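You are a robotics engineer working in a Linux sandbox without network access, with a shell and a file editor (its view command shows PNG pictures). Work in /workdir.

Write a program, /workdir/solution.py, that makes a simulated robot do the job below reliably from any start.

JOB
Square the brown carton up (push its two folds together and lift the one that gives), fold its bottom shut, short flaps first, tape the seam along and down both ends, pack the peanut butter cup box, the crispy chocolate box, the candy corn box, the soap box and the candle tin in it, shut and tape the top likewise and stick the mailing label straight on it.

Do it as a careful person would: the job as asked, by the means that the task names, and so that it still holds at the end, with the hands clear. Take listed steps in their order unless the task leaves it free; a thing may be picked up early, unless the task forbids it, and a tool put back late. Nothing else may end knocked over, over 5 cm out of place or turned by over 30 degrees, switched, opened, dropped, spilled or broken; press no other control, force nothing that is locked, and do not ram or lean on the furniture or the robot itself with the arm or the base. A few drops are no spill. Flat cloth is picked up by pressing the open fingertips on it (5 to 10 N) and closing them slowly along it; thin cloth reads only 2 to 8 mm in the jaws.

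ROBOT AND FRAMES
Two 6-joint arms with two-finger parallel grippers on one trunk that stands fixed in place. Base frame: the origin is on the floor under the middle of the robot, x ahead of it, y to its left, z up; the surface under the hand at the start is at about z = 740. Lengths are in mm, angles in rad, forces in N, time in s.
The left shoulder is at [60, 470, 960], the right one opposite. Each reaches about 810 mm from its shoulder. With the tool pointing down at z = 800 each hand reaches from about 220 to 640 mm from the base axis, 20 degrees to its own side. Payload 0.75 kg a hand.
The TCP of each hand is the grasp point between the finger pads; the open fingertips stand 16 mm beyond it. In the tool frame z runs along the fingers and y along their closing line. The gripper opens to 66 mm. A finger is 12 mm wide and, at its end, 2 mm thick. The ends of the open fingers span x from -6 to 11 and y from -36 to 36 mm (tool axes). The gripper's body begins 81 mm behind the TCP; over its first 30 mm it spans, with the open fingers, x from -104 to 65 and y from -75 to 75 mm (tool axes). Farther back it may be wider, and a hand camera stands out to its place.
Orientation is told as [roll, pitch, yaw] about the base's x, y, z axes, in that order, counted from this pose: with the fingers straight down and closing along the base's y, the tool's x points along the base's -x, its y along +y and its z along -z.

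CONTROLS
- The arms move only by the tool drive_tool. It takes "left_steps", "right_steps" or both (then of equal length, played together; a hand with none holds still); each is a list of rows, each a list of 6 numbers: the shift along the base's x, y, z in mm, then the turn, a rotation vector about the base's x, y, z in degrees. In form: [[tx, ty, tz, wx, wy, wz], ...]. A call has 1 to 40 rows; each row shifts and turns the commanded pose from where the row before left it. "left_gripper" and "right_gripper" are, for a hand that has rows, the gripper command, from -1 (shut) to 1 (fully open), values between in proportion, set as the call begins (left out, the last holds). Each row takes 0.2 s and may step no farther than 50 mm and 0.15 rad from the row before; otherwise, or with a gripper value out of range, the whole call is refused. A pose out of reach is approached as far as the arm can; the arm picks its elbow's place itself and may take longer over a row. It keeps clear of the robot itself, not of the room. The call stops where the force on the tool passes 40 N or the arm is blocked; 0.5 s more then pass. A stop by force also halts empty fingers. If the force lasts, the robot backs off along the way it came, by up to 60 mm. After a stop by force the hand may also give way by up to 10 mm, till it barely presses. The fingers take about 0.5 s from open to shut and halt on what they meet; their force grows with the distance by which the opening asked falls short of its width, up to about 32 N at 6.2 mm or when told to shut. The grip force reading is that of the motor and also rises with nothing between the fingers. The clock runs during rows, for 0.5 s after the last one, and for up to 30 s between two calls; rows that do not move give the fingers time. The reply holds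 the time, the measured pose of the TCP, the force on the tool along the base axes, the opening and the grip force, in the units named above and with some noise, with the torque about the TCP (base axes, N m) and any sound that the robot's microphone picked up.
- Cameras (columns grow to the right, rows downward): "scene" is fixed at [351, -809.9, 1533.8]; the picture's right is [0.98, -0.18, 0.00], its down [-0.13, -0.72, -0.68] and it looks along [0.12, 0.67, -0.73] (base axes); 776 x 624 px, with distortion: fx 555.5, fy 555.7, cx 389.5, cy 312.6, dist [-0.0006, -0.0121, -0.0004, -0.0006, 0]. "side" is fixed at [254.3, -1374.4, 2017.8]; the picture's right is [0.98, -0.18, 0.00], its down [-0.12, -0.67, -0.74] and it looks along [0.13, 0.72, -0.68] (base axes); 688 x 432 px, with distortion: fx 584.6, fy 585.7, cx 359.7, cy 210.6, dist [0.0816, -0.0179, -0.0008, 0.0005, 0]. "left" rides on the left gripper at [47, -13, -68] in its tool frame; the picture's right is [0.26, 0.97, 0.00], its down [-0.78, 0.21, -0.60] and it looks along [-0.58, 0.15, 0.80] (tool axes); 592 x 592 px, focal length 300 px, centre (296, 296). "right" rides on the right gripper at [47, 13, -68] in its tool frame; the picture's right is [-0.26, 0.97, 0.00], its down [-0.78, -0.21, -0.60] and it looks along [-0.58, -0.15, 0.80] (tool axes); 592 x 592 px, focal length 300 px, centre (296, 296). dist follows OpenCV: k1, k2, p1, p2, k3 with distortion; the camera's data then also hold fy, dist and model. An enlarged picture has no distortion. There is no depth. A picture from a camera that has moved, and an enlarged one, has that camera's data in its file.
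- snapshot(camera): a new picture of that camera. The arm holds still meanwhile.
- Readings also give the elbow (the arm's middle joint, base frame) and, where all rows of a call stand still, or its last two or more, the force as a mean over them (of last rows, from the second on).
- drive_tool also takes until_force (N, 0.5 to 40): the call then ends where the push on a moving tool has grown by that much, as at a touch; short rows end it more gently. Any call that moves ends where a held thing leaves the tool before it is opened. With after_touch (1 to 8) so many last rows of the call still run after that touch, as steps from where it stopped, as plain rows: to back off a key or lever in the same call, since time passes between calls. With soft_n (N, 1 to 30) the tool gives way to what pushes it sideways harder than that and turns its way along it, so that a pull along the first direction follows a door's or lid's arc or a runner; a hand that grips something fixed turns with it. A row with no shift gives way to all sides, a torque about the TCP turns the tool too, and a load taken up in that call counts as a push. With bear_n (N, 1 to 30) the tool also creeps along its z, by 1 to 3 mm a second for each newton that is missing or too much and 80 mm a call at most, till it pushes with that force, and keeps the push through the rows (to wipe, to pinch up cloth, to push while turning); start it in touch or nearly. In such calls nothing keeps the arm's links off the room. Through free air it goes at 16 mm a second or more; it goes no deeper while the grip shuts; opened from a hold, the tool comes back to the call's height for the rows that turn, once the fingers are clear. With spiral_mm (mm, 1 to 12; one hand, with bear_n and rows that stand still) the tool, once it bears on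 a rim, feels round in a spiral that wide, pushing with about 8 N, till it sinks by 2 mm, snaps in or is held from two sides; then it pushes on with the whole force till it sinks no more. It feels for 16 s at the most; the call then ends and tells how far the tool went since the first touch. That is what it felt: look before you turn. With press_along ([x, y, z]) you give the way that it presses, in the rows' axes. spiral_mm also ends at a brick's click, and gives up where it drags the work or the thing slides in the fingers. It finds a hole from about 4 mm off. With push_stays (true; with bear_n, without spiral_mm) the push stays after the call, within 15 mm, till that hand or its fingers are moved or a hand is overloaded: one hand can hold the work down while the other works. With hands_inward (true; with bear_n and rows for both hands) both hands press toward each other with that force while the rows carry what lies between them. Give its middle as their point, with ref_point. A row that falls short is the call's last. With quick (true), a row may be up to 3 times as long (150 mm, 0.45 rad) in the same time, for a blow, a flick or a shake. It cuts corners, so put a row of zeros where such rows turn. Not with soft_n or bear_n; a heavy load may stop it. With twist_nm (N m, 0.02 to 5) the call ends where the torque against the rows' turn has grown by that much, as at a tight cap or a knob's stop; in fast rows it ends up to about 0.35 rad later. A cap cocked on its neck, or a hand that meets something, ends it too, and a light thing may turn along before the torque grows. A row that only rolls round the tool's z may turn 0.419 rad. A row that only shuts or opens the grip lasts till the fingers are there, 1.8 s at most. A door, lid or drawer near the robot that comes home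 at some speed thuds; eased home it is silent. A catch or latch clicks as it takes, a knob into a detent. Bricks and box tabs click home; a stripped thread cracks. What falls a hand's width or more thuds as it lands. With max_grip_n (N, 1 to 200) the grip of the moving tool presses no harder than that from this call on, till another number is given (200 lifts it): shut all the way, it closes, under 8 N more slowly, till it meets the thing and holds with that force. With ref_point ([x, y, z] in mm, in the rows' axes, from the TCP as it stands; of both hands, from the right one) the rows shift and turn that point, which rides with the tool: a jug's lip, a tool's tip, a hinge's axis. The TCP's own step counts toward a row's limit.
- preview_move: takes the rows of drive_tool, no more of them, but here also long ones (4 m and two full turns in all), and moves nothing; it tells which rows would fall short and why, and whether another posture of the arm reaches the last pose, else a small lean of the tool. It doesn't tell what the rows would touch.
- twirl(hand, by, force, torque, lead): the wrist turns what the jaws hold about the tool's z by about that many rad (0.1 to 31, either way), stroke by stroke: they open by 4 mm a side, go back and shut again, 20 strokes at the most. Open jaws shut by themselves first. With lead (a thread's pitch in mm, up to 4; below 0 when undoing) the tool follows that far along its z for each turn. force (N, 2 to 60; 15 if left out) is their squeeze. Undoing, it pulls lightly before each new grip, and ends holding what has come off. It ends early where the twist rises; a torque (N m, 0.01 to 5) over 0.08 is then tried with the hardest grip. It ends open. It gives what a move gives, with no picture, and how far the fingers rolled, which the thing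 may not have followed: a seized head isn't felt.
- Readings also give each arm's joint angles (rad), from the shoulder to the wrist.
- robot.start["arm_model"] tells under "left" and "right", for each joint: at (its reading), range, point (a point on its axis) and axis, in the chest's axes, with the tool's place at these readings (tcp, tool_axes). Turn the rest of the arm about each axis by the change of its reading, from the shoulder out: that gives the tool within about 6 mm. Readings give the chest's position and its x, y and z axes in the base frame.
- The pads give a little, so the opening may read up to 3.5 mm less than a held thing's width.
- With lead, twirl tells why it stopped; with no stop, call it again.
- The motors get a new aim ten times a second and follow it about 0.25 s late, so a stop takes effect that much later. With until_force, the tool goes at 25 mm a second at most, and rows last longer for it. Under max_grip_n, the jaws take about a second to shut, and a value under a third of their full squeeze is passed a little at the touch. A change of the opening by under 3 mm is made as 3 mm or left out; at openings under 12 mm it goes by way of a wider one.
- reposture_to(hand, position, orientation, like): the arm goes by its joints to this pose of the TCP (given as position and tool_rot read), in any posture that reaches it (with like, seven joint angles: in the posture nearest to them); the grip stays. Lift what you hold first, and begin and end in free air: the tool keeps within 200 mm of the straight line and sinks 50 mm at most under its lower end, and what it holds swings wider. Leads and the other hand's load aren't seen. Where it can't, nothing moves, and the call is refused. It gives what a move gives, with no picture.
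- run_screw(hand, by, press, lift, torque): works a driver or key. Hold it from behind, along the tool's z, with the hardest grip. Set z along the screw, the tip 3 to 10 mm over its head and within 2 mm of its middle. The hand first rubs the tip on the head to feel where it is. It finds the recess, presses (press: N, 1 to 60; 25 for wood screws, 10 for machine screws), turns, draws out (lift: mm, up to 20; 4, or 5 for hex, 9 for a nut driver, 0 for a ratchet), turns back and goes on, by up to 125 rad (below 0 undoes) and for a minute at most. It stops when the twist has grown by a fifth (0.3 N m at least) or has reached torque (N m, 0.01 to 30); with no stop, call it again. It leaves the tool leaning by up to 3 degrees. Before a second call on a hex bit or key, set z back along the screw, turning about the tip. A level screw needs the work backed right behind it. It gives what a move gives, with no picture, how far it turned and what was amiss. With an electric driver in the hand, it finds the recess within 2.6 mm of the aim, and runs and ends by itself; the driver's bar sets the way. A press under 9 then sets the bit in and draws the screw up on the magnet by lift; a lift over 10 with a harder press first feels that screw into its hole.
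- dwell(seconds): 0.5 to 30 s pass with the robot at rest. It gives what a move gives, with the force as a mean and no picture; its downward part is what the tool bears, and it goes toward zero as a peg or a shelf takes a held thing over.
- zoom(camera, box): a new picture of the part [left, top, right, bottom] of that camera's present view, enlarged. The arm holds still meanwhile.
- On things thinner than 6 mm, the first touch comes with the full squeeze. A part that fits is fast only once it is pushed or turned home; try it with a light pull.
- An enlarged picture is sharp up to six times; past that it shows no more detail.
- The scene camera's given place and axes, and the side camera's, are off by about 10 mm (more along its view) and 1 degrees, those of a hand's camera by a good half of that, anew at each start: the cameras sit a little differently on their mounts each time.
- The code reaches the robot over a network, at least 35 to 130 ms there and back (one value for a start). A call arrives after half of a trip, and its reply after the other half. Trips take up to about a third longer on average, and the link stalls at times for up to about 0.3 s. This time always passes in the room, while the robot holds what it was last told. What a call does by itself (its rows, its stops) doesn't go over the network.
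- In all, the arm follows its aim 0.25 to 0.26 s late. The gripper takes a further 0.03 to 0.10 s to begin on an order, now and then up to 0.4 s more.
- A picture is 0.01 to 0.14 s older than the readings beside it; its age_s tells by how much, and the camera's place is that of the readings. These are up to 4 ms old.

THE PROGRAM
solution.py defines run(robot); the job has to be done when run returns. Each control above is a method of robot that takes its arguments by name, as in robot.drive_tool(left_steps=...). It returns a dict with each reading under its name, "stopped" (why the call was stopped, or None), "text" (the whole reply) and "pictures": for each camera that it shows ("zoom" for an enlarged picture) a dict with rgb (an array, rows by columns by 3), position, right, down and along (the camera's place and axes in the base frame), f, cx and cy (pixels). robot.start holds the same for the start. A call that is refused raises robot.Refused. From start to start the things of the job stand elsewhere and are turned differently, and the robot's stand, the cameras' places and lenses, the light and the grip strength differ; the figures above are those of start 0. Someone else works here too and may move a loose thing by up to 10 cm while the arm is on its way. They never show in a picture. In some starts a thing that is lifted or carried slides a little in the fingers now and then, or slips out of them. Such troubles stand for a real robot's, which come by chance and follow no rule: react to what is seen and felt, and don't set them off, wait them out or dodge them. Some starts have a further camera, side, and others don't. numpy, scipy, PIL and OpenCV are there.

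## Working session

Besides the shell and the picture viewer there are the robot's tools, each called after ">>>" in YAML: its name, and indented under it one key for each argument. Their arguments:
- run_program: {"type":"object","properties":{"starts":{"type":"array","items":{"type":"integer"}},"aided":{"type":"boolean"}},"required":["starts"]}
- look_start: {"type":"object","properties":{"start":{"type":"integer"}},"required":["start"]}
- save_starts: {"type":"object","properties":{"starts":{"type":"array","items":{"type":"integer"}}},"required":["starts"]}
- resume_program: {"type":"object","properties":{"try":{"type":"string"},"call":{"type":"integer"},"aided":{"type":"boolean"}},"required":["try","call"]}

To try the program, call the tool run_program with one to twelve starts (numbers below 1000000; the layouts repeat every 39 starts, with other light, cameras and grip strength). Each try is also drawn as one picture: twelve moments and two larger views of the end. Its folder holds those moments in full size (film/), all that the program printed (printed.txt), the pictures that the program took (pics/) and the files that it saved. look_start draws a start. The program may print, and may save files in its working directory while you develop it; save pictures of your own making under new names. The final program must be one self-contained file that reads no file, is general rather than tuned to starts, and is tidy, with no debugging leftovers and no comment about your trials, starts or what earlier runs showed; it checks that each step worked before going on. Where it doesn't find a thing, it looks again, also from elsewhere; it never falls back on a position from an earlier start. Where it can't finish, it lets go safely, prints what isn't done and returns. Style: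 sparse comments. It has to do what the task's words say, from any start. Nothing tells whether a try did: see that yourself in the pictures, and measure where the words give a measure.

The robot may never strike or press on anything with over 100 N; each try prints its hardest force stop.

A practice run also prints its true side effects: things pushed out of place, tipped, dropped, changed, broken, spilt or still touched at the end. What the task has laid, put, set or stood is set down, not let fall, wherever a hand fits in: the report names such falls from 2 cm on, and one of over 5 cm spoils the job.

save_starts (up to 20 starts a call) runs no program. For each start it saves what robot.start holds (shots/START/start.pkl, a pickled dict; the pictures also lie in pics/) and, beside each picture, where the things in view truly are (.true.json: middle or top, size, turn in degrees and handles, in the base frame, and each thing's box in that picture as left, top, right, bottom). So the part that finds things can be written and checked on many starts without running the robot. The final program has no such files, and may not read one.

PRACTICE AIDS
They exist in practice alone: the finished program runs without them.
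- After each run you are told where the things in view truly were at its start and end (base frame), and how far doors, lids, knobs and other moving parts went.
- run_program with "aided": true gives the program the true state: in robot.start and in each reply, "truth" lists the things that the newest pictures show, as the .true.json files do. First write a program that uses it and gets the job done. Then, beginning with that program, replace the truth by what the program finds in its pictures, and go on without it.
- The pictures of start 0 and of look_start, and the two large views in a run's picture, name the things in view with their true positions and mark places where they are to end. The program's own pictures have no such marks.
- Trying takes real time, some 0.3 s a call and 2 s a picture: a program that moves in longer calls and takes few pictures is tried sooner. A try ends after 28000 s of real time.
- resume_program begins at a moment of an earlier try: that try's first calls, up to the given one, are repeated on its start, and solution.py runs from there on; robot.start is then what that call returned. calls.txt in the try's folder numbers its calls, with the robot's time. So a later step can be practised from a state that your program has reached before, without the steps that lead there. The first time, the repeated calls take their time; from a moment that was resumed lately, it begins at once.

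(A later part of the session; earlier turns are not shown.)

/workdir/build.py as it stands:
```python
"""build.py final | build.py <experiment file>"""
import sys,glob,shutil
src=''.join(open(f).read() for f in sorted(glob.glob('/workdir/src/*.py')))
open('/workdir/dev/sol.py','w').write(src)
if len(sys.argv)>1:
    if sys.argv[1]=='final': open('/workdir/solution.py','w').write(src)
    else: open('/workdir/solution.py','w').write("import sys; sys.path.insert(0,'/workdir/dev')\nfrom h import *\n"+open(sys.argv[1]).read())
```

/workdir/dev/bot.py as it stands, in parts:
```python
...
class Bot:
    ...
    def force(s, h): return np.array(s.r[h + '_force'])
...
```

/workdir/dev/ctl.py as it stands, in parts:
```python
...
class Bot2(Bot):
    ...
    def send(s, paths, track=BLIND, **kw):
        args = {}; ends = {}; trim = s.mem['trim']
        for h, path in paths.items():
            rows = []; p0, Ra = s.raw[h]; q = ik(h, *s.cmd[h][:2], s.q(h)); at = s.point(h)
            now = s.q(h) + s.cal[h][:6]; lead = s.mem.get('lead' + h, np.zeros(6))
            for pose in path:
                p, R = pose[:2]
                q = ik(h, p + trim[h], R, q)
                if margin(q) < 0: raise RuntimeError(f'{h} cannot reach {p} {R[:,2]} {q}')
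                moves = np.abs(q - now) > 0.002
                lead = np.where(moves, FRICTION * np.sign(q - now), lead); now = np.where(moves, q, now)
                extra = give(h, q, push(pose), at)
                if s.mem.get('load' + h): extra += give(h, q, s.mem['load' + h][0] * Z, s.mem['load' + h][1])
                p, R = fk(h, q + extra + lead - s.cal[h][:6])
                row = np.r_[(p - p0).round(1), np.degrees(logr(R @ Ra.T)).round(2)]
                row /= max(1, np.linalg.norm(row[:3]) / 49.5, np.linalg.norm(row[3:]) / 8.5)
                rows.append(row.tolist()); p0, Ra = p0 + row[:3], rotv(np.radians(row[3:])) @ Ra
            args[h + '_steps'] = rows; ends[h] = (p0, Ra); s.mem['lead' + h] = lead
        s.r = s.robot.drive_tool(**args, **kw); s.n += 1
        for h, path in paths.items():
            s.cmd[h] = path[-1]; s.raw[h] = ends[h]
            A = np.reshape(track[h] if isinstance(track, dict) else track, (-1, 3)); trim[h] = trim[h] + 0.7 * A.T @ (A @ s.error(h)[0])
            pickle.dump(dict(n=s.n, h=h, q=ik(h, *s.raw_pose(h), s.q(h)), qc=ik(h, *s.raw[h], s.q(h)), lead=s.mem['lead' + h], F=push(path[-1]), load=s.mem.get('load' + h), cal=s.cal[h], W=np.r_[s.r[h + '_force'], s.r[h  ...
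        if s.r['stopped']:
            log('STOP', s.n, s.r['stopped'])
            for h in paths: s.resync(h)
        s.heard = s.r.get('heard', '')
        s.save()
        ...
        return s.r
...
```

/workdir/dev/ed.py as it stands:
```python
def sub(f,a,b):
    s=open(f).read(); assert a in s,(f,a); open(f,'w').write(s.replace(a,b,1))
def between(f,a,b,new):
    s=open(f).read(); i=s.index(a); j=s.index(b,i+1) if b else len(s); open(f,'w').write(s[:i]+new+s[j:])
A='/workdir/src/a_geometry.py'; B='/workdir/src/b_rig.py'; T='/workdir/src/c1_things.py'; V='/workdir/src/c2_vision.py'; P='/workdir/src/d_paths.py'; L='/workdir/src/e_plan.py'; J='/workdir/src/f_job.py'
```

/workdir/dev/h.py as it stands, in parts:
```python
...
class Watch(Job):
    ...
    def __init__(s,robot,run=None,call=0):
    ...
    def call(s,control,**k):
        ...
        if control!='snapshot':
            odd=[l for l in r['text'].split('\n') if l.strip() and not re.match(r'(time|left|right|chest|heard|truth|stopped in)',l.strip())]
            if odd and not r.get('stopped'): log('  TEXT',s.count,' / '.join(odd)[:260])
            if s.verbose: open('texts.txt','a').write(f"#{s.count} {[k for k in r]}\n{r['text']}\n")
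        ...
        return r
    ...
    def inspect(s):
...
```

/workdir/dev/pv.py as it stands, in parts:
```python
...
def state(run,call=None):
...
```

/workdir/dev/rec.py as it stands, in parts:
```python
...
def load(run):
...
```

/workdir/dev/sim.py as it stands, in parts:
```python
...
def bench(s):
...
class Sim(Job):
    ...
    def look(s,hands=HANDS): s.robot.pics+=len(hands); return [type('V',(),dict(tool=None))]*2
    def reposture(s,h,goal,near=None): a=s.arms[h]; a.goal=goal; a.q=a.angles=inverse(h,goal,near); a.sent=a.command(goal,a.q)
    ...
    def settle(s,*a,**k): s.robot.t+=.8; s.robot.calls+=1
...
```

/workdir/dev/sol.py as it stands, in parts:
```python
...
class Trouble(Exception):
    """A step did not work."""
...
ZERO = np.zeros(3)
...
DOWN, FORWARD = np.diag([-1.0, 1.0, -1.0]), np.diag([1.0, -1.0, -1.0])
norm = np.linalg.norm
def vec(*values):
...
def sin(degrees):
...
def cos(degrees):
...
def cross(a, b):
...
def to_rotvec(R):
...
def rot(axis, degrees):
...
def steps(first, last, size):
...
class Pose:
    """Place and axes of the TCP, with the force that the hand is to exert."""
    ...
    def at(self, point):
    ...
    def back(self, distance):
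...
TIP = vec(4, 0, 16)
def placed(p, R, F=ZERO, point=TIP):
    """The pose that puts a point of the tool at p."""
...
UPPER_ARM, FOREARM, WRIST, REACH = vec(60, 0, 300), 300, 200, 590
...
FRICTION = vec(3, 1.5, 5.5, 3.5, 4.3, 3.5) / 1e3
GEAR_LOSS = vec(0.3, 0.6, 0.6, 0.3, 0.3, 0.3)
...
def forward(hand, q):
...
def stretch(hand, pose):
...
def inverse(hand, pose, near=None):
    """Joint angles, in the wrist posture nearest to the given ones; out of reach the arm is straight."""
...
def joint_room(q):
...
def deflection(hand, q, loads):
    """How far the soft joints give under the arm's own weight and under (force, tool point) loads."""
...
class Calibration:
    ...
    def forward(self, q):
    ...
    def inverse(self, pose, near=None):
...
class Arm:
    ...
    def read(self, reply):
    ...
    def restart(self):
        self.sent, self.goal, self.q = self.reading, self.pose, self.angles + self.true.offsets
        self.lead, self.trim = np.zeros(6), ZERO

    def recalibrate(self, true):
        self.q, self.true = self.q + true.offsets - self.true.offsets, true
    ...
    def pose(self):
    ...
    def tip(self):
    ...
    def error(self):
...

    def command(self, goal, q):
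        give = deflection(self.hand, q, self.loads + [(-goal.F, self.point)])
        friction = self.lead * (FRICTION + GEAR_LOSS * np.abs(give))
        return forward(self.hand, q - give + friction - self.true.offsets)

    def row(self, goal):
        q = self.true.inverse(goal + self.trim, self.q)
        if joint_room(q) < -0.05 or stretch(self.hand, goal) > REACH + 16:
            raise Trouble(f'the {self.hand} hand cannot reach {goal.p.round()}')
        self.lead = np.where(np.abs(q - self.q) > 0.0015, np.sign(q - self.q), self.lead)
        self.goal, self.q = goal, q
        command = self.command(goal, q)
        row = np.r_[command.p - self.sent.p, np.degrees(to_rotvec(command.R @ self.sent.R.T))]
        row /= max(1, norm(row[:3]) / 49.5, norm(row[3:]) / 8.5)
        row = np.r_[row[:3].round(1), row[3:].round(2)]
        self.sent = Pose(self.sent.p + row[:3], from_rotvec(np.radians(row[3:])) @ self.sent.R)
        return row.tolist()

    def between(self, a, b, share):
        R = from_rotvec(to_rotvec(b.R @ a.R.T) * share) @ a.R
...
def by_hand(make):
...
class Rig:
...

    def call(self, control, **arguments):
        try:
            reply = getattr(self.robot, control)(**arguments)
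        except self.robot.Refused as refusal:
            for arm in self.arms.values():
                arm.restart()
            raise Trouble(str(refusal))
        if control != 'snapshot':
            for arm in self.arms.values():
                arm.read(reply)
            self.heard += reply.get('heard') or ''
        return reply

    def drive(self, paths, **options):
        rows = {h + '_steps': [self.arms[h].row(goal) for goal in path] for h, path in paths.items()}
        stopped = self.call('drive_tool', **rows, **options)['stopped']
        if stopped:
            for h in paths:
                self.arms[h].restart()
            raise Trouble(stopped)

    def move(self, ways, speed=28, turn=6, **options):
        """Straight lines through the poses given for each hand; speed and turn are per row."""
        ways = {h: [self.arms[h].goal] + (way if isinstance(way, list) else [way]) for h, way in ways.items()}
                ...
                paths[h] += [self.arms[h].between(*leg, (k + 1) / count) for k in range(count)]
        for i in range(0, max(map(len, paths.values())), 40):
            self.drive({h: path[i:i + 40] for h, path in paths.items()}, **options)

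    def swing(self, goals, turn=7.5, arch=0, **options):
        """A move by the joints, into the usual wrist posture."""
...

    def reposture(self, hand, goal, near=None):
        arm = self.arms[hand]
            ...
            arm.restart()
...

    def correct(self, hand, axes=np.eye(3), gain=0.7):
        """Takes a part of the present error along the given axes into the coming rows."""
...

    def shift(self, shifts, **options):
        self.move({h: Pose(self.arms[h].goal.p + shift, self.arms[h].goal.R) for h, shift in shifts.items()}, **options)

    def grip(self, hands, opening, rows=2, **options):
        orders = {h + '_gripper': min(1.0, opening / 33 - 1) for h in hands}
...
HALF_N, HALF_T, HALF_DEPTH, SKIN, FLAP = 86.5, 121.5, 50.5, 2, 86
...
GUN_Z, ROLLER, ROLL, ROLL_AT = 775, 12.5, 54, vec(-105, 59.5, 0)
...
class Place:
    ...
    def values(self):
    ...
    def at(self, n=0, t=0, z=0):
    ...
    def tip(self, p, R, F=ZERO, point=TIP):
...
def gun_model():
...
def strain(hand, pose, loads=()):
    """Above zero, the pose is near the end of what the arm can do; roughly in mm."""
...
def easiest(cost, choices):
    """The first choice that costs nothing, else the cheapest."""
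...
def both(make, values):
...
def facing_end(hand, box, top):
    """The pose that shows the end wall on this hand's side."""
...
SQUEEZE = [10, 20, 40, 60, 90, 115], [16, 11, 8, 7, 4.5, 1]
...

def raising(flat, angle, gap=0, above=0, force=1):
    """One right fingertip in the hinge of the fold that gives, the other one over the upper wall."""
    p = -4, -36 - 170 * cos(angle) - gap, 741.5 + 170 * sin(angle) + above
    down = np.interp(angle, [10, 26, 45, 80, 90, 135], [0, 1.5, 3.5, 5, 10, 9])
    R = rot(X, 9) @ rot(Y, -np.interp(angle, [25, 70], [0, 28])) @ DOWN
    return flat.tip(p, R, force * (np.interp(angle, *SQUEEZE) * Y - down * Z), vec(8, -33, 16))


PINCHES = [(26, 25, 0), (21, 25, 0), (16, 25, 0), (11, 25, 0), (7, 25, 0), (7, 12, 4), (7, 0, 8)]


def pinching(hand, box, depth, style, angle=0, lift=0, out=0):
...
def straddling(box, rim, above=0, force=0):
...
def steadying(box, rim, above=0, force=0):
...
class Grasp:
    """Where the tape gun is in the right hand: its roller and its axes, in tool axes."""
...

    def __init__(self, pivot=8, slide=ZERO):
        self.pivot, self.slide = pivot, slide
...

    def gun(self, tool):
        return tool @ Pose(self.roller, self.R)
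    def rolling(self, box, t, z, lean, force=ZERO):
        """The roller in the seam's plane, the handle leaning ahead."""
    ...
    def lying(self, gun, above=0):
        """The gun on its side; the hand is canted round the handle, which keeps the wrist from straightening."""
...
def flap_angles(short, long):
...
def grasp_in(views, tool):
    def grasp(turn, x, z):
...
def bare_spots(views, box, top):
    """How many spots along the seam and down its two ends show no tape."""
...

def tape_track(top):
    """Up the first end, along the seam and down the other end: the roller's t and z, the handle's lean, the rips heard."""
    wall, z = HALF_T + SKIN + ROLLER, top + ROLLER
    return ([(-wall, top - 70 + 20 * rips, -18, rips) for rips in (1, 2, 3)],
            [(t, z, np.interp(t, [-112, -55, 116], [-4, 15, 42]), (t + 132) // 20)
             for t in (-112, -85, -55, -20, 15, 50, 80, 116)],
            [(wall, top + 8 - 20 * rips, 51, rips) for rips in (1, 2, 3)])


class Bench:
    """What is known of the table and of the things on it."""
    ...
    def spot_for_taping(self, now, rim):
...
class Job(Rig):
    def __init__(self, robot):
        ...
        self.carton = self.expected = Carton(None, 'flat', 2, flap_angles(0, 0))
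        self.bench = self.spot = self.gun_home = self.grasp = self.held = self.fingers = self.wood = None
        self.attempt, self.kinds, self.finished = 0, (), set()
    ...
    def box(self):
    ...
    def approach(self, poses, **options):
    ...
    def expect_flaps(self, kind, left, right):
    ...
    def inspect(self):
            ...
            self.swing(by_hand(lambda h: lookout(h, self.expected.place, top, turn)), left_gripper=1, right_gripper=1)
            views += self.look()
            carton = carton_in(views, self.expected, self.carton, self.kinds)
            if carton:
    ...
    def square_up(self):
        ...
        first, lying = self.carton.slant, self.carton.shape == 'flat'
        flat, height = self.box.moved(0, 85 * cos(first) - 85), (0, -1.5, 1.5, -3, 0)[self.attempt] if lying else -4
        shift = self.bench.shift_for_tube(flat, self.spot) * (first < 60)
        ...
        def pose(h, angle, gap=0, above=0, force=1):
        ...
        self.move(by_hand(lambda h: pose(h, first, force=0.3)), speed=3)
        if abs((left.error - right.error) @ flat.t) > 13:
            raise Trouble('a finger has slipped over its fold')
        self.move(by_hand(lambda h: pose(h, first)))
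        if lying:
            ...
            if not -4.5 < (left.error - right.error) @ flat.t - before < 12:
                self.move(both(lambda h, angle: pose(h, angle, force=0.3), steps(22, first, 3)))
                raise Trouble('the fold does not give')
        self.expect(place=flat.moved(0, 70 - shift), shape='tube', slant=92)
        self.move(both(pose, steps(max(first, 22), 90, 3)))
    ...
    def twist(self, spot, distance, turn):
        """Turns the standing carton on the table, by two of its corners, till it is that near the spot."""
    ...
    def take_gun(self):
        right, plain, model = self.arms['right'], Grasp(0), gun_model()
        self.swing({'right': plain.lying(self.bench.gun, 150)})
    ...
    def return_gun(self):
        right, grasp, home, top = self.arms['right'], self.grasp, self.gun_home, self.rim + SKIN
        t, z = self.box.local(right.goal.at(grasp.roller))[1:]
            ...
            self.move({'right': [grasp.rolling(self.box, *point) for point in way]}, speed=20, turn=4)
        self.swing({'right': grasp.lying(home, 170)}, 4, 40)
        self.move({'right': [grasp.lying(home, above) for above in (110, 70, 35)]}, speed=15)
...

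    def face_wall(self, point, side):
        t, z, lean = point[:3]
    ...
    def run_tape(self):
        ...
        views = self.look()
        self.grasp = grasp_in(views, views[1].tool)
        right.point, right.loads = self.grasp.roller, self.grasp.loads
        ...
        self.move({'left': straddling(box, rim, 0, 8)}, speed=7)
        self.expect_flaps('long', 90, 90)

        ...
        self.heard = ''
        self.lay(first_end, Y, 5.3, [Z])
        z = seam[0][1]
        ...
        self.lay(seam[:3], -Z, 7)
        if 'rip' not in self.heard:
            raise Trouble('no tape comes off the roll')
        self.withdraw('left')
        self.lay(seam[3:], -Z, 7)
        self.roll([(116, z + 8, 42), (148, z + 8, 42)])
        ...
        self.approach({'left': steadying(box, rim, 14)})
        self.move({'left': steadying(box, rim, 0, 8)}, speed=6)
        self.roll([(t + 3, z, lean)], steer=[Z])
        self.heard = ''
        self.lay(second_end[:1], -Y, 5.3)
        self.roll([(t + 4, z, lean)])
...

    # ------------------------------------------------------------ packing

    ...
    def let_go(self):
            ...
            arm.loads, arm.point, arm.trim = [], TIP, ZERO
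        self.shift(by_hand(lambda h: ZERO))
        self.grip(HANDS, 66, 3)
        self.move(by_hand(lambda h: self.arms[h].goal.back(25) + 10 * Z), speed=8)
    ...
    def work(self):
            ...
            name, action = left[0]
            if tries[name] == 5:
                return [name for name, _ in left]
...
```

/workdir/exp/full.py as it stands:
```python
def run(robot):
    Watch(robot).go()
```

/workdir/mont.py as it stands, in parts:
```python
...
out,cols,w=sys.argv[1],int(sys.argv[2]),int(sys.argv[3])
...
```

```bash
cd /workdir && grep -n "out of reach" runs/104_start52/texts.txt | cut -c1-60,380-700; grep -A20 "^#483" runs/104_start52/texts.txt | grep -v "^left\|^#" | cut -c1-200;  grep "^48[23]" runs/104_start52/calls.txt; ls runs/104_start52
```

```text
1877:#485 ['stopped', 'text', 'time', 'left_position', 'leftch, approached as far as the arm can', "right joints allow a turn about the tool's z of", 'chest position', 'chest axes', 'pictures']
1897:right hand out of reach, approached as far as the arm c
time: 975.1
right_position: [409.4, -364.3, 764.8]
right_tool_rot: [0.108, 0.829, -2.998]
right_force: [-6.2, -1.6, 14.0]
right_ft_torque: [0.53, 0.38, 0.14]
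right_opening: 21.9
right_grip_force: 33.3
right_joint angles: [0.485, 0.489, 0.0, 2.539, -2.599, 0.735, -0.178]
right_elbow: [231.0, -380.0, 1197.0]
right joints allow a turn about the tool's z of: [3.142, -2.793]
chest position: [-0.0, 0.2, 960.0]
chest axes: [[1.0, 0.0, 0.0003], [0.0, 1.0, -0.0001], [-0.0003, 0.0001, 1.0]]
482 972.9 s drive_tool
483 975.1 s drive_tool
calls.txt
film
film.png
log.txt
pics
printed.txt
rec.pkl
solution.py
st
texts.txt
vw
```

```bash
cd /workdir && sed -n 1877,1902p runs/104_start52/texts.txt | grep -v "^left" | cut -c1-200 | tail -16; cat > dev/t3.py <<'E'
import pv
from sol import *
from rec import load
np.set_printoptions(precision=2,suppress=True)
s=pv.state('103_start52',400)
print(s['gun_home'])
for pivot in (0,4,7,10,13):
    g=Grasp(pivot,vec(6.5,0,4)); p=g.lying(s['gun_home']); q=inverse('right',p)
    print(pivot,p.p.round(),q,'wrist',p.at(-200*Z).round(), 'low body',(p.p+np.array([[-113,25,-140],[-113,-25,-140],[-113,25,-92],[-113,-25,-92],[-34,75,-72],[-34,-75,-72],[-27,-55,-55],[-27,55,-55]])@p.R.T)[:,2].round())
E
./py dev/t3.py
```

```text
time: 977.8
right_position: [409.7, -364.2, 764.4]
right_tool_rot: [0.091, 0.831, -3.02]
right_force: [-0.5, 0.4, 2.0]
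right_mean force: [-0.28, 0.16, 0.38]
right_ft_torque: [0.03, -0.04, -0.01]
right_opening: 65.7
right_grip_force: 0.1
right_joint angles: [0.483, 0.49, 0.0, 2.538, -2.601, 0.737, -0.162]
right_elbow: [231.1, -380.0, 1196.8]
right hand out of reach, approached as far as the arm can: row 1 (row 1: the arm can't take that pose from this posture; short by 0.0 mm and 0.07 rad)
right joints allow a turn about the tool's z of: [3.142, -2.793]
chest position: [0.2, 0.1, 960.0]
chest axes: [[1.0, 0.0, 0.0], [0.0, 1.0, 0.0], [0.0, 0.0, 1.0]]
#486 ['stopped', 'text', 'time', 'left_position', 'left_tool_rot', 'left_force', 'left_ft_torque', 'left_opening', 'left_grip_force', 'left_joint angles', 'left_elbow', 'right_position', 'right_tool_r
time: 980.4
(597.4, -377.9) turned 8.0
0 [ 403. -372.  765.] [ 0.42  0.39  2.52 -2.55  0.47 -0.38] wrist [ 279. -373.  922.] low body [808. 803. 771. 765. 809. 793. 786. 797.]
4 [ 403. -372.  765.] [ 0.45  0.43  2.54 -2.57  0.6  -0.34] wrist [ 268. -370.  912.] low body [796. 789. 761. 754. 806. 785. 780. 795.]
7 [ 403. -372.  764.] [ 0.45  0.46  2.56 -2.63  0.69 -0.28] wrist [ 260. -372.  904.] low body [787. 780. 753. 746. 801. 780. 776. 792.]
10 [ 403. -372.  764.] [ 0.48  0.5   2.57 -2.61  0.79 -0.28] wrist [ 253. -370.  896.] low body [778. 769. 746. 737. 799. 773. 771. 790.]
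13 [ 404. -372.  764.] [ 0.5   0.54  2.58 -2.6   0.89 -0.28] wrist [ 246. -368.  887.] low body [769. 759. 739. 729. 798. 766. 765. 788.]
```

```bash
cd /workdir; ./py dev/rec.py 103_start68 52 55 lr | cut -c1-110;  ./py dev/rec.py 103_start68 91 96 lr| cut -c1-110; ./py dev/rec.py 103_start68 120 128 lr| cut -c1-110; ./py dev/rec.py 103_start67 44 51 lr| cut -c1-110; ./py dev/rec.py 103_start67 76 82 lr| cut -c1-110; ./py dev/rec.py 103_start67 108 114 lr| cut -c1-110; ./py dev/rec.py 103_start75 42 48 lr| cut -c1-110
```

```text
52 l square_up [  0 213 741] e [ 0.6  0.3 -0.2] r0 F [0 0 0] read [-3  4  7] o0 
52 r square_up [   0 -179  753] e [-2.1 -0.  -1.5] r0 F [0 0 0] read [0 0 2] o66 
53 r square_up [   0 -179  753] e [0.4 1.  0.2] r0 F [0 0 0] read [-4 -2  1] o66 
54 l square_up [  0 207 741] e [-0.4  0.7 -0.4] r0 F [ 0 -4 -1] read [-4 11  9] o0 
54 r square_up [   0 -173  753] e [0.7 5.2 0.5] r0 F [0 5 0] read [-6 -9  2] o66 
55 l square_up [  0 207 741] e [ 1.8 -0.3  0.2] r0 F [  0 -14  -4] read [1 0 0] o0 
55 r square_up [   0 -173  753] e [2.  3.9 0.2] r1 F [ 0 16  0] read [3 1 0] o66 
91 l square_up [  0 213 741] e [ 1.1 -0.3  1.2] r1 F [0 0 0] read [-1  1  2] o0 
91 r square_up [   0 -179  751] e [1.3 1.  0.7] r1 F [0 0 0] read [-2 -1  2] o66 
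92 l square_up [  0 213 741] e [ 0.2  1.1 -0.4] r1 F [0 0 0] read [ 1 -1  1] o0 
92 r square_up [   0 -179  751] e [ 1.1  1.  -0.3] r1 F [0 0 0] read [ 5  1 -1] o66 
93 l square_up [  0 213 741] e [ 0.4 -0.7  0.3] r1 F [0 0 0] read [-1  2  1] o0 
93 r square_up [   0 -179  751] e [-1.4  0.6 -2. ] r1 F [0 0 0] read [ 6  2 -3] o66 
94 l square_up [  0 207 741] e [-0.8 -1.4  0. ] r1 F [ 0 -4 -1] read [-2  8  4] o0 
94 r square_up [   0 -173  751] e [1.8 3.3 1. ] r2 F [0 5 0] read [-5 -8  2] o66 
95 l square_up [  0 207 741] e [ 0.5 -1.4  0. ] r1 F [  0 -13  -4] read [-5 25 12] o0 
95 r square_up [   0 -173  751] e [1.6 4.6 1. ] r2 F [ 0 16  0] read [  2 -21   2] o66 
96 l square_up [  0 208 741] e [ 1.1 -3.2  0.2] r1 F [  0 -10  -2] read [2 0 0] o0 
96 r square_up [   0 -161  809] e [  2.5  -9.7 -57.4] r2 F [ 0 11 -1] read [ 2  1 -1] o66 
120 l square_up [  0 213 741] e [ 0.9 -0.4  1.7] r1 F [0 0 0] read [-2  1  2] o0 
120 r square_up [   0 -179  754] e [-1.5  0.6  1. ] r1 F [0 0 0] read [1 0 3] o66 
121 l square_up [  0 213 741] e [ 0.2 -1.3  0.1] r1 F [0 0 0] read [-1  1  2] o0 
121 r square_up [   0 -179  754] e [ 2.1 -0.3  0.8] r1 F [0 0 0] read [-4 -2  1] o66 
122 l square_up [  0 213 741] e [ 0.2 -1.3  0.1] r1 F [0 0 0] read [ 1 -3  3] o0 
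122 r square_up [   0 -179  754] e [-1.   0.5 -0.8] r1 F [0 0 0] read [ 5  1 -2] o66 
123 l square_up [  0 213 741] e [-0.1 -1.2 -0. ] r1 F [0 0 0] read [ 2 -3  4] o0 
123 r square_up [   0 -179  754] e [-1.1  1.1 -0.7] r1 F [0 0 0] read [ 0  0 -2] o66 
124 l square_up [  0 207 741] e [ 1.2  1.7 -0.3] r1 F [ 0 -4 -1] read [-3 11  7] o0 
124 r square_up [   0 -173  754] e [-2.6  6.3  0.7] r1 F [0 5 0] read [-4 -7  2] o66 
125 l square_up [  0 207 741] e [ 1.9  1.6 -0.3] r1 F [  0 -14  -4] read [-5 22 10] o0 
125 r square_up [   0 -173  754] e [-0.7  7.1  1.8] r1 F [ 0 16  0] read [ -5 -23   2] o66 
126 l square_up [  0 208 741] e [ 2.1 -0.4 -0.6] r1 F [  0 -10  -2] read [-1 14  4] o0 
126 r square_up [   0 -161  812] e [-0.1  5.1  0.5] r2 F [ 0 11 -1] read [  0 -11  -1] o66 
127 l square_up [  0 129 748] e [-5.1 -2.5 -0.8] r1 F [ 0 -4  0] read [0 0 0] o0 
127 r square_up [  0 -84 920] e [-6.1  7.8  0.4] r2 F [  0   4 -10] read [-1 -3  6] o66 
128 l square_up [  0 279 938] e [0.3 1.9 0.6] r1 F [0 0 0] read [ 0 -1 -2] o0 
44 l square_up [  0 213 741] e [-3.4  0.4  1.9] r0 F [0 0 0] read [0 0 1] o0 
44 r square_up [   0 -179  753] e [1.5 0.2 0.6] r0 F [0 0 0] read [-6 -5  1] o66 
45 l square_up [  0 213 741] e [-2.5 -0.4  0.8] r1 F [0 0 0] read [-8  2  7] o0 
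45 r square_up [   0 -179  753] e [-0.2 -1.4 -3. ] r1 F [0 0 0] read [ 8  7 -3] o66 
46 l square_up [  0 213 741] e [-1.5 -0.5  0.5] r1 F [0 0 0] read [-9  3 10] o0 
46 r square_up [   0 -179  753] e [2.9 0.4 5.5] r1 F [0 0 0] read [-1 -1 -2] o66 
47 l square_up [  0 213 741] e [-1.5 -0.4  0.3] r1 F [0 0 0] read [-12   3  10] o0 
47 r square_up [   0 -179  753] e [-1.9  1.  -2.6] r0 F [0 0 0] read [ 5  4 -2] o66 
48 l square_up [  0 207 741] e [5.1 4.5 0.9] r1 F [ 0 -4 -1] read [-7 10 11] o0 
48 r square_up [   0 -173  753] e [-6.7  6.9 -1.1] r1 F [0 5 0] read [ -7 -13   4] o66 
49 l square_up [  0 207 741] e [5.5 3.8 0.5] r0 F [  0 -14  -4] read [-4 22 12] o0 
49 r square_up [   0 -173  753] e [-6.2  8.1 -3.4] r0 F [ 0 16  0] read [  5 -15   6] o66 
50 l square_up [  0 208 741] e [6.2 3.  0.3] r0 F [  0 -10  -2] read [-8 18 12] o0 
50 r square_up [   0 -161  810] e [ -7.1  -1.6 -16.6] r2 F [ 0 11 -1] read [ -3 -18   0] o66 
51 l square_up [  0 207 741] e [6.7 3.7 1.2] r1 F [ 0 -4 -1] read [-6  9 11] o0 
51 r square_up [   0 -173  753] e [-7.4  6.3 -0.5] r1 F [0 5 0] read [ 1 -1  2] o66 
76 l square_up [  0 213 741] e [ 0.4 -0.5  0.4] r0 F [0 0 0] read [-1  1  8] o0 
76 r square_up [   0 -179  751] e [-1.6 -0.   1.1] r0 F [0 0 0] read [-6 -5  1] o66 
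77 r square_up [   0 -179  751] e [-1.   0.6 -1.3] r0 F [0 0 0] read [-7 -6  2] o66 
78 r square_up [   0 -179  751] e [-1.1  0.6 -1.4] r0 F [0 0 0] read [-7 -6  1] o66 
79 l square_up [  0 207 741] e [0.7 5.1 1. ] r1 F [ 0 -4 -1] read [ 0 11 13] o0 
79 r square_up [   0 -173  751] e [-4.9  7.3  0.6] r1 F [0 5 0] read [-4 -9  3] o66 
80 l square_up [  0 207 741] e [0.5 4.3 0.8] r1 F [  0 -13  -4] read [-1 22 14] o0 
80 r square_up [   0 -173  751] e [-2.4  7.7 -0.3] r1 F [ 0 16  0] read [  1 -15   1] o66 
81 l square_up [  0 208 741] e [0.6 3.7 0.4] r1 F [  0 -10  -2] read [-4 16 10] o0 
81 r square_up [   0 -161  809] e [-3.2  0.5 -5.5] r1 F [ 0 11 -1] read [ -5 -20   2] o66 
82 l square_up [  0 207 741] e [0.5 3.  1. ] r2 F [ 0 -4 -1] read [-2  7 10] o0 
82 r square_up [   0 -173  751] e [-3.1  4.9 -0.2] r1 F [0 5 0] read [ 0 -3  2] o66 
108 l square_up [  0 213 741] e [3.2 0.2 0.5] r0 F [0 0 0] read [4 0 0] o0 
109 l square_up [  0 213 741] e [1.  0.3 0.7] r0 F [0 0 0] read [6 0 0] o0 
110 l square_up [  0 213 741] e [0.7 0.3 0.9] r0 F [0 0 0] read [3 0 0] o0 
111 l square_up [  0 207 741] e [0.2 4.2 1. ] r1 F [ 0 -4 -1] read [2 7 1] o0 
111 r square_up [   0 -173  754] e [-4.7  6.2  0.3] r0 F [0 5 0] read [ -7 -12   1] o66 
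112 l square_up [  0 207 741] e [0.3 3.1 1.1] r1 F [  0 -14  -4] read [ 1 19  5] o0 
112 r square_up [   0 -173  754] e [-3.3  6.9 -0.1] r1 F [ 0 16  0] read [  7 -12   8] o66 
113 l square_up [  0 208 741] e [-0.2  1.3  1. ] r1 F [  0 -10  -2] read [ 1 13  0] o0 
113 r square_up [   0 -161  812] e [-7.3  6.1  0.5] r1 F [ 0 11 -1] read [ -7 -17   2] o66 
114 l square_up [  0  39 748] e [-7.8 -4.2 -2.4] r1 F [ 0 -4  0] read [1 0 0] o0 
114 r square_up [   0 -174  920] e [-10.6   9.7   0.7] r2 F [  0   4 -10] read [-2 -5  7] o66 
42 r square_up [   0 -179  753] e [-1.   0.6 -2. ] r0 F [0 0 0] read [ 7  7 -3] o66 
43 r square_up [   0 -179  753] e [-1.9  0.   0.2] r1 F [0 0 0] read [ 2  2 -2] o66 
44 l square_up [  0 213 741] e [ 0.7 -0.  -0.7] r0 F [0 0 0] read [ 3  1 -3] o0 
44 r square_up [   0 -179  753] e [ 2.3 -0.2  2. ] r0 F [0 0 0] read [-6 -4  1] o66 
45 l square_up [  0 207 741] e [-1.4  1.7 -0.7] r0 F [ 0 -4 -1] read [ 2  7 -1] o0 
45 r square_up [   0 -173  753] e [-1.2  2.2  3. ] r1 F [0 5 0] read [ -7 -13   3] o66 
46 l square_up [  0 207 741] e [-0.7  2.5 -0.5] r1 F [  0 -14  -4] read [ 1 18  4] o0 
46 r square_up [   0 -173  753] e [-0.8  2.9  2.4] r1 F [ 0 16  0] read [ -7 -27   5] o66 
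47 l square_up [  0 208 741] e [-1.5  0.8 -0.8] r0 F [  0 -10  -2] read [ 1 15 -2] o0 
47 r square_up [   0 -161  810] e [ -0.2  -3.3 -13. ] r2 F [ 0 11 -1] read [ -2 -15   0] o66 
48 l square_up [  0  39 748] e [-6.5 -4.7 -1.8] r1 F [ 0 -4  0] read [ 1  2 -1] o0 
48 r square_up [   0 -174  919] e [-8.   8.4  1.8] r2 F [  0   4 -10] read [-1 -6  7] o66 
```

```bash
cd /workdir && cat > dev/t4.py <<'E'
import pv
from rec import *
np.set_printoptions(precision=0,suppress=True)
for run in ['101_start16','101_start10','101_start22','101_start35']+[f'103_start{s}' for s in (68,82,52,57,67,75)]:
    s=pv.state(run,30); out=[]
    for r in load(run):
        if r['h']=='right' and r['where'].endswith('square_up') and norm(r['F'][:2])>15:
            a=s['arms']['right']; a.loads=[]; a.point=TIP
            g=placed(r['goal'],r['GR'],r['F']); q=a.true.inverse(g+r['trim'])
            give=deflection('right',q,[(-g.F,TIP)])
            c=forward('right',q-give-a.true.offsets); m=forward('right',r['q'])
            out.append(f"{r['n']}: {norm(c.p-m.p):.0f}mm {np.degrees(norm(to_rotvec(c.R@m.R.T))):.1f}deg {1000*(q-give-a.true.offsets-r['q'])} yaw{r['box'][2]:.0f}")
    print(run,*out,sep='\n   ')
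E
./py dev/t4.py
```

```text
101_start16
   48: 40mm 4.7deg [ 65. -30. -10.  26. -25.  -4.] yaw0
101_start10
   48: 52mm 4.7deg [ 84. -26.  -7.  52. -12.  -5.] yaw12
101_start22
   56: 50mm 5.6deg [ 79. -30. -16.  28. -27.  -2.] yaw0
101_start35
   46: 54mm 5.9deg [ 79. -33. -13.  29. -35.  -2.] yaw-0
103_start68
   55: 62mm 5.5deg [105. -32.   7.  41. -16.  -3.] yaw16
   95: 53mm 4.3deg [ 93. -12.   7.  37.  -5.   2.] yaw16
   125: 43mm 4.1deg [ 79.  -7.   4.  39. -23. -12.] yaw9
103_start82
   46: 55mm 6.0deg [ 81. -37.  -7.  32. -36.  -3.] yaw-1
103_start52
   48: 47mm 5.1deg [ 79. -30. -10.  33. -24.  -5.] yaw3
103_start57
   60: 47mm 5.4deg [ 78. -30. -11.  31. -32.  -3.] yaw1
103_start67
   49: 69mm 6.5deg [ 85. -48.   7.  50. -30.  -6.] yaw3
   80: 68mm 6.4deg [ 84. -44.   6.  55. -32.  -4.] yaw3
   112: 71mm 6.5deg [ 90. -44.   8.  52. -34.  -2.] yaw4
103_start75
   46: 69mm 6.7deg [ 93. -41.   3.  37. -43.  -1.] yaw2
```

```bash
cd /workdir && python3 - <<'E'
import sys; sys.path.insert(0,'dev')
from ed import *
# rig
sub(B,"self.lead, self.trim = np.zeros(6), ZERO\n\n    def recal","self.lead, self.trim, self.adrift = np.zeros(6), ZERO, True\n\n    def recal")
between(B,"    def command(self, goal, q):","        self.lead = np.where","""    def command(self, goal, q):
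        \"\"\"The push is cut down where a joint would give so far that the arm counts as blocked.\"\"\"
        for share in steps(1, 0.5, 0.04):
            give = deflection(self.hand, q, self.loads + [(-share * goal.F, self.point)])
            ahead = self.lead * (FRICTION + GEAR_LOSS * np.abs(give)) - give
            if np.abs(ahead[:5]).max() < 0.105:
                break
        return forward(self.hand, q + ahead - self.true.offsets)

    def check(self, path):
        q = self.q
        for goal in path:
            q = self.true.inverse(goal, q)
            if joint_room(q) < -0.05 or stretch(self.hand, goal) > REACH + 16:
                raise Trouble(f'the {self.hand} hand cannot reach {goal.p.round()}')

    def row(self, goal):
        q = self.true.inverse(goal + self.trim, self.q)
""")
between(B,"    def call(self, control","    def move(self","""    def call(self, control, **arguments):
        try:
            reply = getattr(self.robot, control)(**arguments)
        except self.robot.Refused as refusal:
            self.halt(refusal)
        if control != 'snapshot':
            for h, arm in self.arms.items():
                arm.read(reply)
                arm.adrift |= f'{h} hand out of reach' in reply['text']
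            self.heard += reply.get('heard') or ''
        return reply

    def halt(self, reason):
        for arm in self.arms.values():
            arm.restart()
        raise Trouble(str(reason))

    def drive(self, paths, **options):
        rows = {h + '_steps': [self.arms[h].row(goal) for goal in path] for h, path in paths.items()}
        if stopped := self.call('drive_tool', **rows, **options)['stopped']:
            self.halt(stopped)

""")
sub(B,"        for i in range(0, max(map(len, paths.values())), 40):","""        for h, path in paths.items():
            self.arms[h].check(path)
        for i in range(0, max(map(len, paths.values())), 40):""")
between(B,"    def reposture(self","    def correct(","""    def reposture(self, hand, goal):
        \"\"\"A move by the robot's own planner; after it, the commanded pose is known exactly.\"\"\"
        arm = self.arms[hand]
        q = arm.true.inverse(goal)
        arm.lead, arm.trim = np.zeros(6), ZERO
        command = arm.command(goal, q)
        position, angles = command.p.round(1), Rotation.from_matrix(command.R @ DOWN).as_euler('xyz').round(4)
        reply = self.call('reposture_to', hand=hand, position=position.tolist(), orientation=angles.tolist(),
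                          like=np.insert(q - arm.true.offsets, 2, 0).round(3).tolist())
        if reply['stopped']:
            self.halt(reply['stopped'])
        arm.goal, arm.q, arm.adrift = goal, arm.true.inverse(goal, arm.angles), False
        arm.sent = Pose(position, Rotation.from_euler('xyz', angles).as_matrix() @ DOWN)

""")
between(B,"    def shift(self","    def grip(","")
# paths
between(P,"def raising(","PINCHES =","""def raising(flat, angle, gap=0, above=0, force=1):
    \"\"\"One right fingertip in the hinge of the fold that gives, the other one over the upper wall.\"\"\"
    def make(angle, roll):
        p = -4, -36 - 170 * cos(angle) - gap, 741.5 + 170 * sin(angle) + above
        down = np.interp(angle, [10, 26, 45, 80, 90, 135], [0, 1.5, 3.5, 5, 10, 9])
        R = rot(X, np.interp(angle, [80, 137], [9, roll])) @ rot(Y, -np.interp(angle, [25, 70], [0, 28])) @ DOWN
        return flat.tip(p, R, force * (np.interp(angle, *SQUEEZE) * Y - down * Z), vec(8, -33, 16))
    return make(angle, easiest(lambda roll: strain('right', make(137, roll)), range(9, 34, 4)) if angle > 80 else 9)


""")
between(P,"    def __init__(self, pivot=8","    def gun(self","""    def __init__(self, pivot=0, slide=ZERO, twist=0):
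        self.pivot, self.slide = pivot, slide
        self.R = rot(Y, -pivot) @ self.ON_HANDLE.R.T @ rot(Z, twist)
        self.roller = slide - self.R @ self.ON_HANDLE.p
        self.loads = [(-4.5 * Z, self.roller + self.R @ vec(-112, 45, 0))]

""")
between(L,"def tape_track(","class Bench","""def tape_track(top):
    \"\"\"Up the first end, along the seam and down the other end: the roller's t and z, the handle's lean, the rips heard.\"\"\"
    wall, z = HALF_T + SKIN + ROLLER, top + ROLLER
    return ([(-wall, top - drop, -15, rips) for rips, drop in enumerate((46, 29, 10), 1)],
            [(t, z, np.interp(t, [-106, -55, 114], [-2, 15, 42]), (t + 132) // 20)
             for t in (-106, -83, -55, -20, 15, 50, 80, 114)],
            [(wall, top - drop, lean, rips) for rips, (drop, lean) in enumerate([(12, 50), (31, 48), (48, 48)], 1)])


""")
# job
sub(J,"self.bench = self.spot = self.gun_home = self.grasp = self.held = self.fingers = self.wood = None",
      "self.bench = self.spot = self.gun_home = self.grasp = self.snug = self.held = self.fingers = self.wood = None")
sub(J,"""            views += self.look()
            carton = carton_in""","""            for h, arm in self.arms.items():
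                if arm.adrift:
                    self.reposture(h, arm.goal)
            views += self.look()
            carton = carton_in""")
sub(J,"""        if abs((left.error - right.error) @ flat.t) > 13:
            raise Trouble('a finger has slipped over its fold')""","""        if abs((left.error - right.error) @ flat.t) > 13:
            self.move(by_hand(lambda h: pose(h, first, 15, 8, 0)), speed=6)
            raise Trouble('a finger has slipped over its fold')""")
sub(J,"""                self.move(both(lambda h, angle: pose(h, angle, force=0.3), steps(22, first, 3)))
""","""                self.move(both(lambda h, angle: pose(h, angle, force=0.3), steps(22, first, 3)))
                self.move(by_hand(lambda h: pose(h, first, 15, 8, 0)), speed=6)
""")
sub(J,"(0, -1.5, 1.5, -3, 0)[self.attempt]","(0.5, 2, -1, 3.5, -2.5)[self.attempt % 5]")
sub(J,"right, plain, model = self.arms['right'], Grasp(0), gun_model()","right, plain, model = self.arms['right'], Grasp(), gun_model()")
between(J,"        self.swing({'right': grasp.lying(home, 170)}, 4, 40)","    def face_wall","""        right.point = TIP
        self.swing({'right': plain.lying(home, 180)}, 4, 40)
        self.move({'right': [plain.lying(home, above) for above in (130, 85, 50)]}, speed=15)
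        self.settle(['right'])
        self.move({'right': [plain.lying(home, above) for above in (25, 2)]}, speed=5)
        right.loads, self.grasp, self.bench.gun = [], None, home
        self.move({'right': right.goal})
        self.grip(['right'], 66, 4)
        self.move({'right': [plain.lying(home, above) for above in (30, 70, 120)]}, speed=15)

    def hold_gun(self, twist):
        right = self.arms['right']
        self.grasp = Grasp(self.grasp.pivot, self.grasp.slide, twist)
        right.point, right.loads = self.grasp.roller, self.grasp.loads

    def roll(self, points, force=ZERO, steer=()):
        \"\"\"Rolls the gun through the points while the left hand pushes against it; the opening tells how far it twists.\"\"\"
        left, right = self.arms.values()
        self.move({'left': Pose(left.goal.p, left.goal.R, left.goal.F * Z - 0.7 * force[1] * self.box.t),
                   'right': [self.grasp.rolling(self.box, *point, force) for point in points]}, speed=5, turn=1.6)
        if right.error[2] > 14:
            raise Trouble('the roller has left its track')
        self.hold_gun(4.3 * np.clip(right.opening - self.snug, 0, 2.2) * np.sign(130 - points[-1][0]))
        self.correct('right', [self.box.n, *steer], 0.5)

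    def lay(self, track, inward, force, steer=()):
        \"\"\"The tape rips off the roll every 20 mm; where that is not heard, the gun goes a little farther and presses harder.\"\"\"
        ahead = vec(*cross(X, inward)[1:], 0)
        for *point, rips in track:
            for nudge in range(3):
                self.roll([point + 2 * nudge * ahead], (force + 1.3 * nudge) * inward, steer)
                if self.heard.count('rip') >= rips:
                    break

""")
sub(J,"right, grasp, home, top = self.arms['right'], self.grasp, self.gun_home, self.rim + SKIN","right, grasp, plain, home, top = self.arms['right'], self.grasp, Grasp(), self.gun_home, self.rim + SKIN")
between(J,"        self.grasp = grasp_in(","        self.expect_flaps('long', 90","""        self.grasp, self.snug = grasp_in(views, views[1].tool), right.opening
        self.hold_gun(0)
        self.approach({'left': straddling(box, rim, 56)})
        self.move({'left': straddling(box, rim, 0, 10)}, speed=7)
""")
between(J,"        self.lay(first_end, Y, 5.3","        if 'rip' not in","""        self.lay(first_end, Y, 5, [Z])
        z = seam[0][1]
        self.hold_gun(0)
        self.roll([(-139, top - 6, lean), (-139, z + 12, -10)])
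        self.roll([(-108, z + 10, -3)], steer=[box.t])
        right.trim, self.heard = right.trim * (1, 1, 0), ''
        self.lay(seam[:3], -Z, 9)
""")
sub(J,"self.lay(seam[3:], -Z, 7)","self.lay(seam[3:], -Z, 9)")
sub(J,"steadying(box, rim, 0, 8)","steadying(box, rim, 0, 10)")
between(J,"        self.lay(second_end[:1], -Y","    # ------------------------------------------------------------ packing","""        self.lay(second_end[:1], -Y, 5, [Z])
        self.roll([(t + 6, z, lean)])
        self.lay(second_end[1:], -Y, 5, [Z])
        self.heard = ''
        for lean in (36, 32, 28):
            if 'snap' not in self.heard:
                self.roll([(t, top - 43, lean)], -5 * Y, [Z])

    def tape(self):
        self.twist(self.bench.spot_for_taping(self.box, self.rim), 16, 8)
        self.take_gun()
        self.run_tape()
        self.return_gun()
        views, top = self.inspect(), self.rim + SKIN
        self.swing(by_hand(lambda h: facing_end(h, self.box, top)))
        if bare_spots(views + self.look(), self.box, top) > (self.attempt > 1):
            raise Trouble('the tape does not cover the seam and both ends')
        self.carton.angles.update(flap_angles(92, 90))
        self.finished.add(self.carton.shape)

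""")
sub(J,"        self.shift(by_hand(lambda h: ZERO))\n","        self.move(by_hand(lambda h: self.arms[h].goal.back(0)))\n")
sub(J,"if tries[name] == 5:","if tries[name] == 7:")
sub('dev/h.py',"            odd=[l for l in r['text'].split('\\n') if l.strip() and not re.match(r'(time|left|right|chest|heard|truth|stopped in)',l.strip())]",
 "            odd=[l for l in r['text'].split('\\n') if l.strip() and not re.match(r'(time|left_|right_|(left|right) joints allow|chest|heard|truth|stopped in)',l.strip())]")
sub('dev/h.py',"' / '.join(odd)[:260]","'/'.join(x.name for x in traceback.extract_stack() if x.name in vars(Job) and x.name[:4]!='work'),' / '.join(odd).replace('out of reach, approached as far as the arm can','OOR')[:170]")
E
grep -n "Grasp(" src/*.py; cat dev/sim.py | head -70; python3 build.py exp/full.py
```

```text
src/e2_finding.py:69:        return Grasp(0.6 * turn, vec(x, 0, z))
src/e_plan.py:92:        grasp, (first_end, seam, second_end) = Grasp(10), tape_track(rim + SKIN)
src/f_job.py:274:        right, plain, model = self.arms['right'], Grasp(), gun_model()
src/f_job.py:291:        self.grasp = Grasp(4)
src/f_job.py:296:        right, grasp, plain, home, top = self.arms['right'], self.grasp, Grasp(), self.gun_home, self.rim + SKIN
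src/f_job.py:317:        self.grasp = Grasp(self.grasp.pivot, self.grasp.slide, twist)
"""kinematic + collision dry run of the job: sim.py [starts]"""
import sys,os; sys.path.insert(0,'/workdir/dev')
from sol import *
import sol, lay, inspect as insp
np.set_printoptions(precision=1, suppress=True, linewidth=220)
def bench(s):
    L=lay.layout(s); lab=Place(*L['label'][:2],L['tyaw']); T={t:Place(*u['centre'][:2],u['yaw']) for t,u in zip(TREATS,L['treats'])}
    return Bench(Place(edge(s),0,0),[(lab.moved(-5,74),TOOL_BOARD),(T[TREATS[0]].moved(-95,-45),TREAT_BOARD)],lab.moved(135,93),lab,T),Place(*L['c'][:2],L['yaw'])
def edge(s):
    import json; return json.load(open('/workdir/dev/edges.json'))[str(s)]
def boxpts(lo,hi,n=(3,3,2)): return np.array(list(itertools.product(*[np.linspace(a,b,k) for a,b,k in zip(lo,hi,n)])))
BODY=[((-34,-75,-100),(25,75,-72)),((-113,-25,-140),(-60,25,-92)),((25,-12,-96),(65,25,-73)),((-35,-35,-230),(35,35,-100))]
def handpts(o):
    f=[(x,s*(o/2+y),z) for s in(1,-1) for x,y,z in((-1,1.5,16),(9,1.5,16),(-14,12,-20),(17,12,-12),(-27,26,-55),(24,20,-38),(29,26,-52))]
    return np.vstack([f]+[boxpts(*b,(3,5,2) if i==0 else (3,2,3)) for i,b in enumerate(BODY)])
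GUN=np.array([ROLL_AT+(54*cos(a),54*sin(a),z) for a in range(0,360,30) for z in(-27,27)]+[(x,y,z) for x in(-294,-230) for y in(23,43) for z in(-15,15)]+[(0,0,-25),(0,0,25),(-12,25,25),(-12,25,-25)])
def depth(P,lo,hi): return np.minimum(P-lo,np.array(hi)-P).min(1).max()
sol.carton_in=lambda v,e,b,k:e; sol.found=lambda v,m,g,*a:g; sol.grasp_in=lambda *a:Grasp(10,vec(5,0,4)); sol.hold_in=lambda *a:Pose(ON_LABEL.p-(8,6,0),ON_LABEL.R); sol.bare_spots=lambda *a:0; sol.print=lambda *a:0
class Mock:
    def __init__(s,n):
        import pickle; s.start=pickle.load(open(f'/workdir/shots/{n}/start.pkl','rb')); s.t=0; s.o=by_hand(lambda h:66); s.calls=0; s.pics=0
class Sim(Job):
    def __init__(s,n):
        s.n=n; super().__init__(Mock(n)); s.issues={}; s.B,s.flat=bench(n); s.target=None; s.notes=[]
    def where(s): return next(f'{f.function}@{f.lineno}' for f in insp.stack(0) if f.function in vars(Job) and f.function not in('approach','rise','roll','pat','look','lay','face_wall'))+':'+s.carton.shape[:3]
    def issue(s,k,v):
        k=s.w+' '+k; s.issues[k]=max(s.issues.get(k,-1e9),v)
    def call(s,c,**k):
        s.robot.calls+=1; s.robot.t+=k.get('seconds',0); return dict(stopped=None)
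    def look(s,hands=HANDS): s.robot.pics+=len(hands); return [type('V',(),dict(tool=None))]*2
    def reposture(s,h,goal,near=None): a=s.arms[h]; a.goal=goal; a.q=a.angles=inverse(h,goal,near); a.sent=a.command(goal,a.q)
    def survey(s):
        for h in HANDS: s.reposture(h,station(h,0))
        for i in range(len(STATIONS)): s.swing(by_hand(lambda h:station(h,i,int(os.environ.get('ROUND',0)))))
        s.bench=s.B; s.carton=s.expected=s.carton._replace(place=s.flat); s.gun_home,s.spot=s.bench.gun,s.bench.spot_for_bottom(); s.inspect()
    def inspect(s):
        f=insp.stack(0)[1].function
        if f in('twist','slide_flat','tip_over','tip_up'): s.notes.append(f[:5]+str(s.expected.place))
        return Job.inspect(s)
    def pick(s,t,l): s.target=t; Job.pick(s,t,l)
    def work_on(s,n,a): a()
    heard=property(lambda s:'snap'+'rip'*20,lambda s,v:None)
    def drive(s,paths,**k):
        s.w=s.where(); n=len(next(iter(paths.values()))); s.robot.t+=n*.2+.6; s.robot.calls+=1
        for h in paths:
            if h+'_gripper' in k:
                o=(k[h+'_gripper']+1)*33
                if o==0 and 'take_gun' in s.w: o=22
                if o==0 and 'pick' in s.w: o=s.target.width
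                s.arms[h].opening=o
        for i in range(n):
            for h in paths:
                a=s.arms[h]; q0=a.q; sent=a.sent; g=paths[h][i]
                q=inverse(h,g,a.q); a.goal,a.q,a.angles=g,q,q
                if np.abs(q-q0).max()>.3: s.issue(h[0]+' jump',np.abs(q-q0).max())
                if joint_room(q)<.08: s.issue(h[0]+f' limit{np.argmin(np.minimum(q-LOWEST,HIGHEST-q))+1}',-joint_room(q))
                if q[4]<.15: s.issue(h[0]+' q5',-q[4])
                if stretch(h,g)>590: s.issue(h[0]+' reach',stretch(h,g))
                M=shoulder_moment(h,q,a.loads)
                if M>1.51: s.issue(h[0]+' M',M*100)
            if s.bench is None: continue
            P={h:a.goal.p+handpts(a.opening)@a.goal.R.T for h,a in s.arms.items()}
            if s.grasp: g=s.arms['right'].goal; P['gun']=g.at(s.grasp.roller)+GUN@(g.R@s.grasp.R).T
            B=s.bench
            obs=[('platform',Place(0,0,0),(-300,-700,700),(178,700,832)),('feeder',B.label,(-33,-60,740),(85,60,821)),('card',B.label,(270,249,740),(460,669,760))]+[('card',B.label,(270+.36*z,249,740),(400,669,740+z)) for z in(70,140,200,265)]
            if not s.grasp: obs+=[('roll',B.gun,(-159,36,740),(-59,80,804)),('roll',B.gun,(-131,8,740),(-87,108,804)),('roll',B.gun,(-147,20,740),(-71,96,804)),('handle',B.gun,(-294,23,740),(-167,43,790))]
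            obs+=[(t.name[:4],p,(-t.length/2,-t.width/2,740),(t.length/2,t.width/2,746+t.height)) for t,p in B.treats.items() if not(t is s.target and s.w[:4] in('pick','pack','put_'))]
            free=[f.function for f in insp.stack(0)[:6]]
            if 'swing' in free or s.w[:4] in('take','retu','pick','put_','seek'):
                H=s.clear_height()-25; hf={'flat':(137,205),'tube':(137,124),'on its side':(137,124)}.get(s.carton.shape,FOOTPRINT)
```

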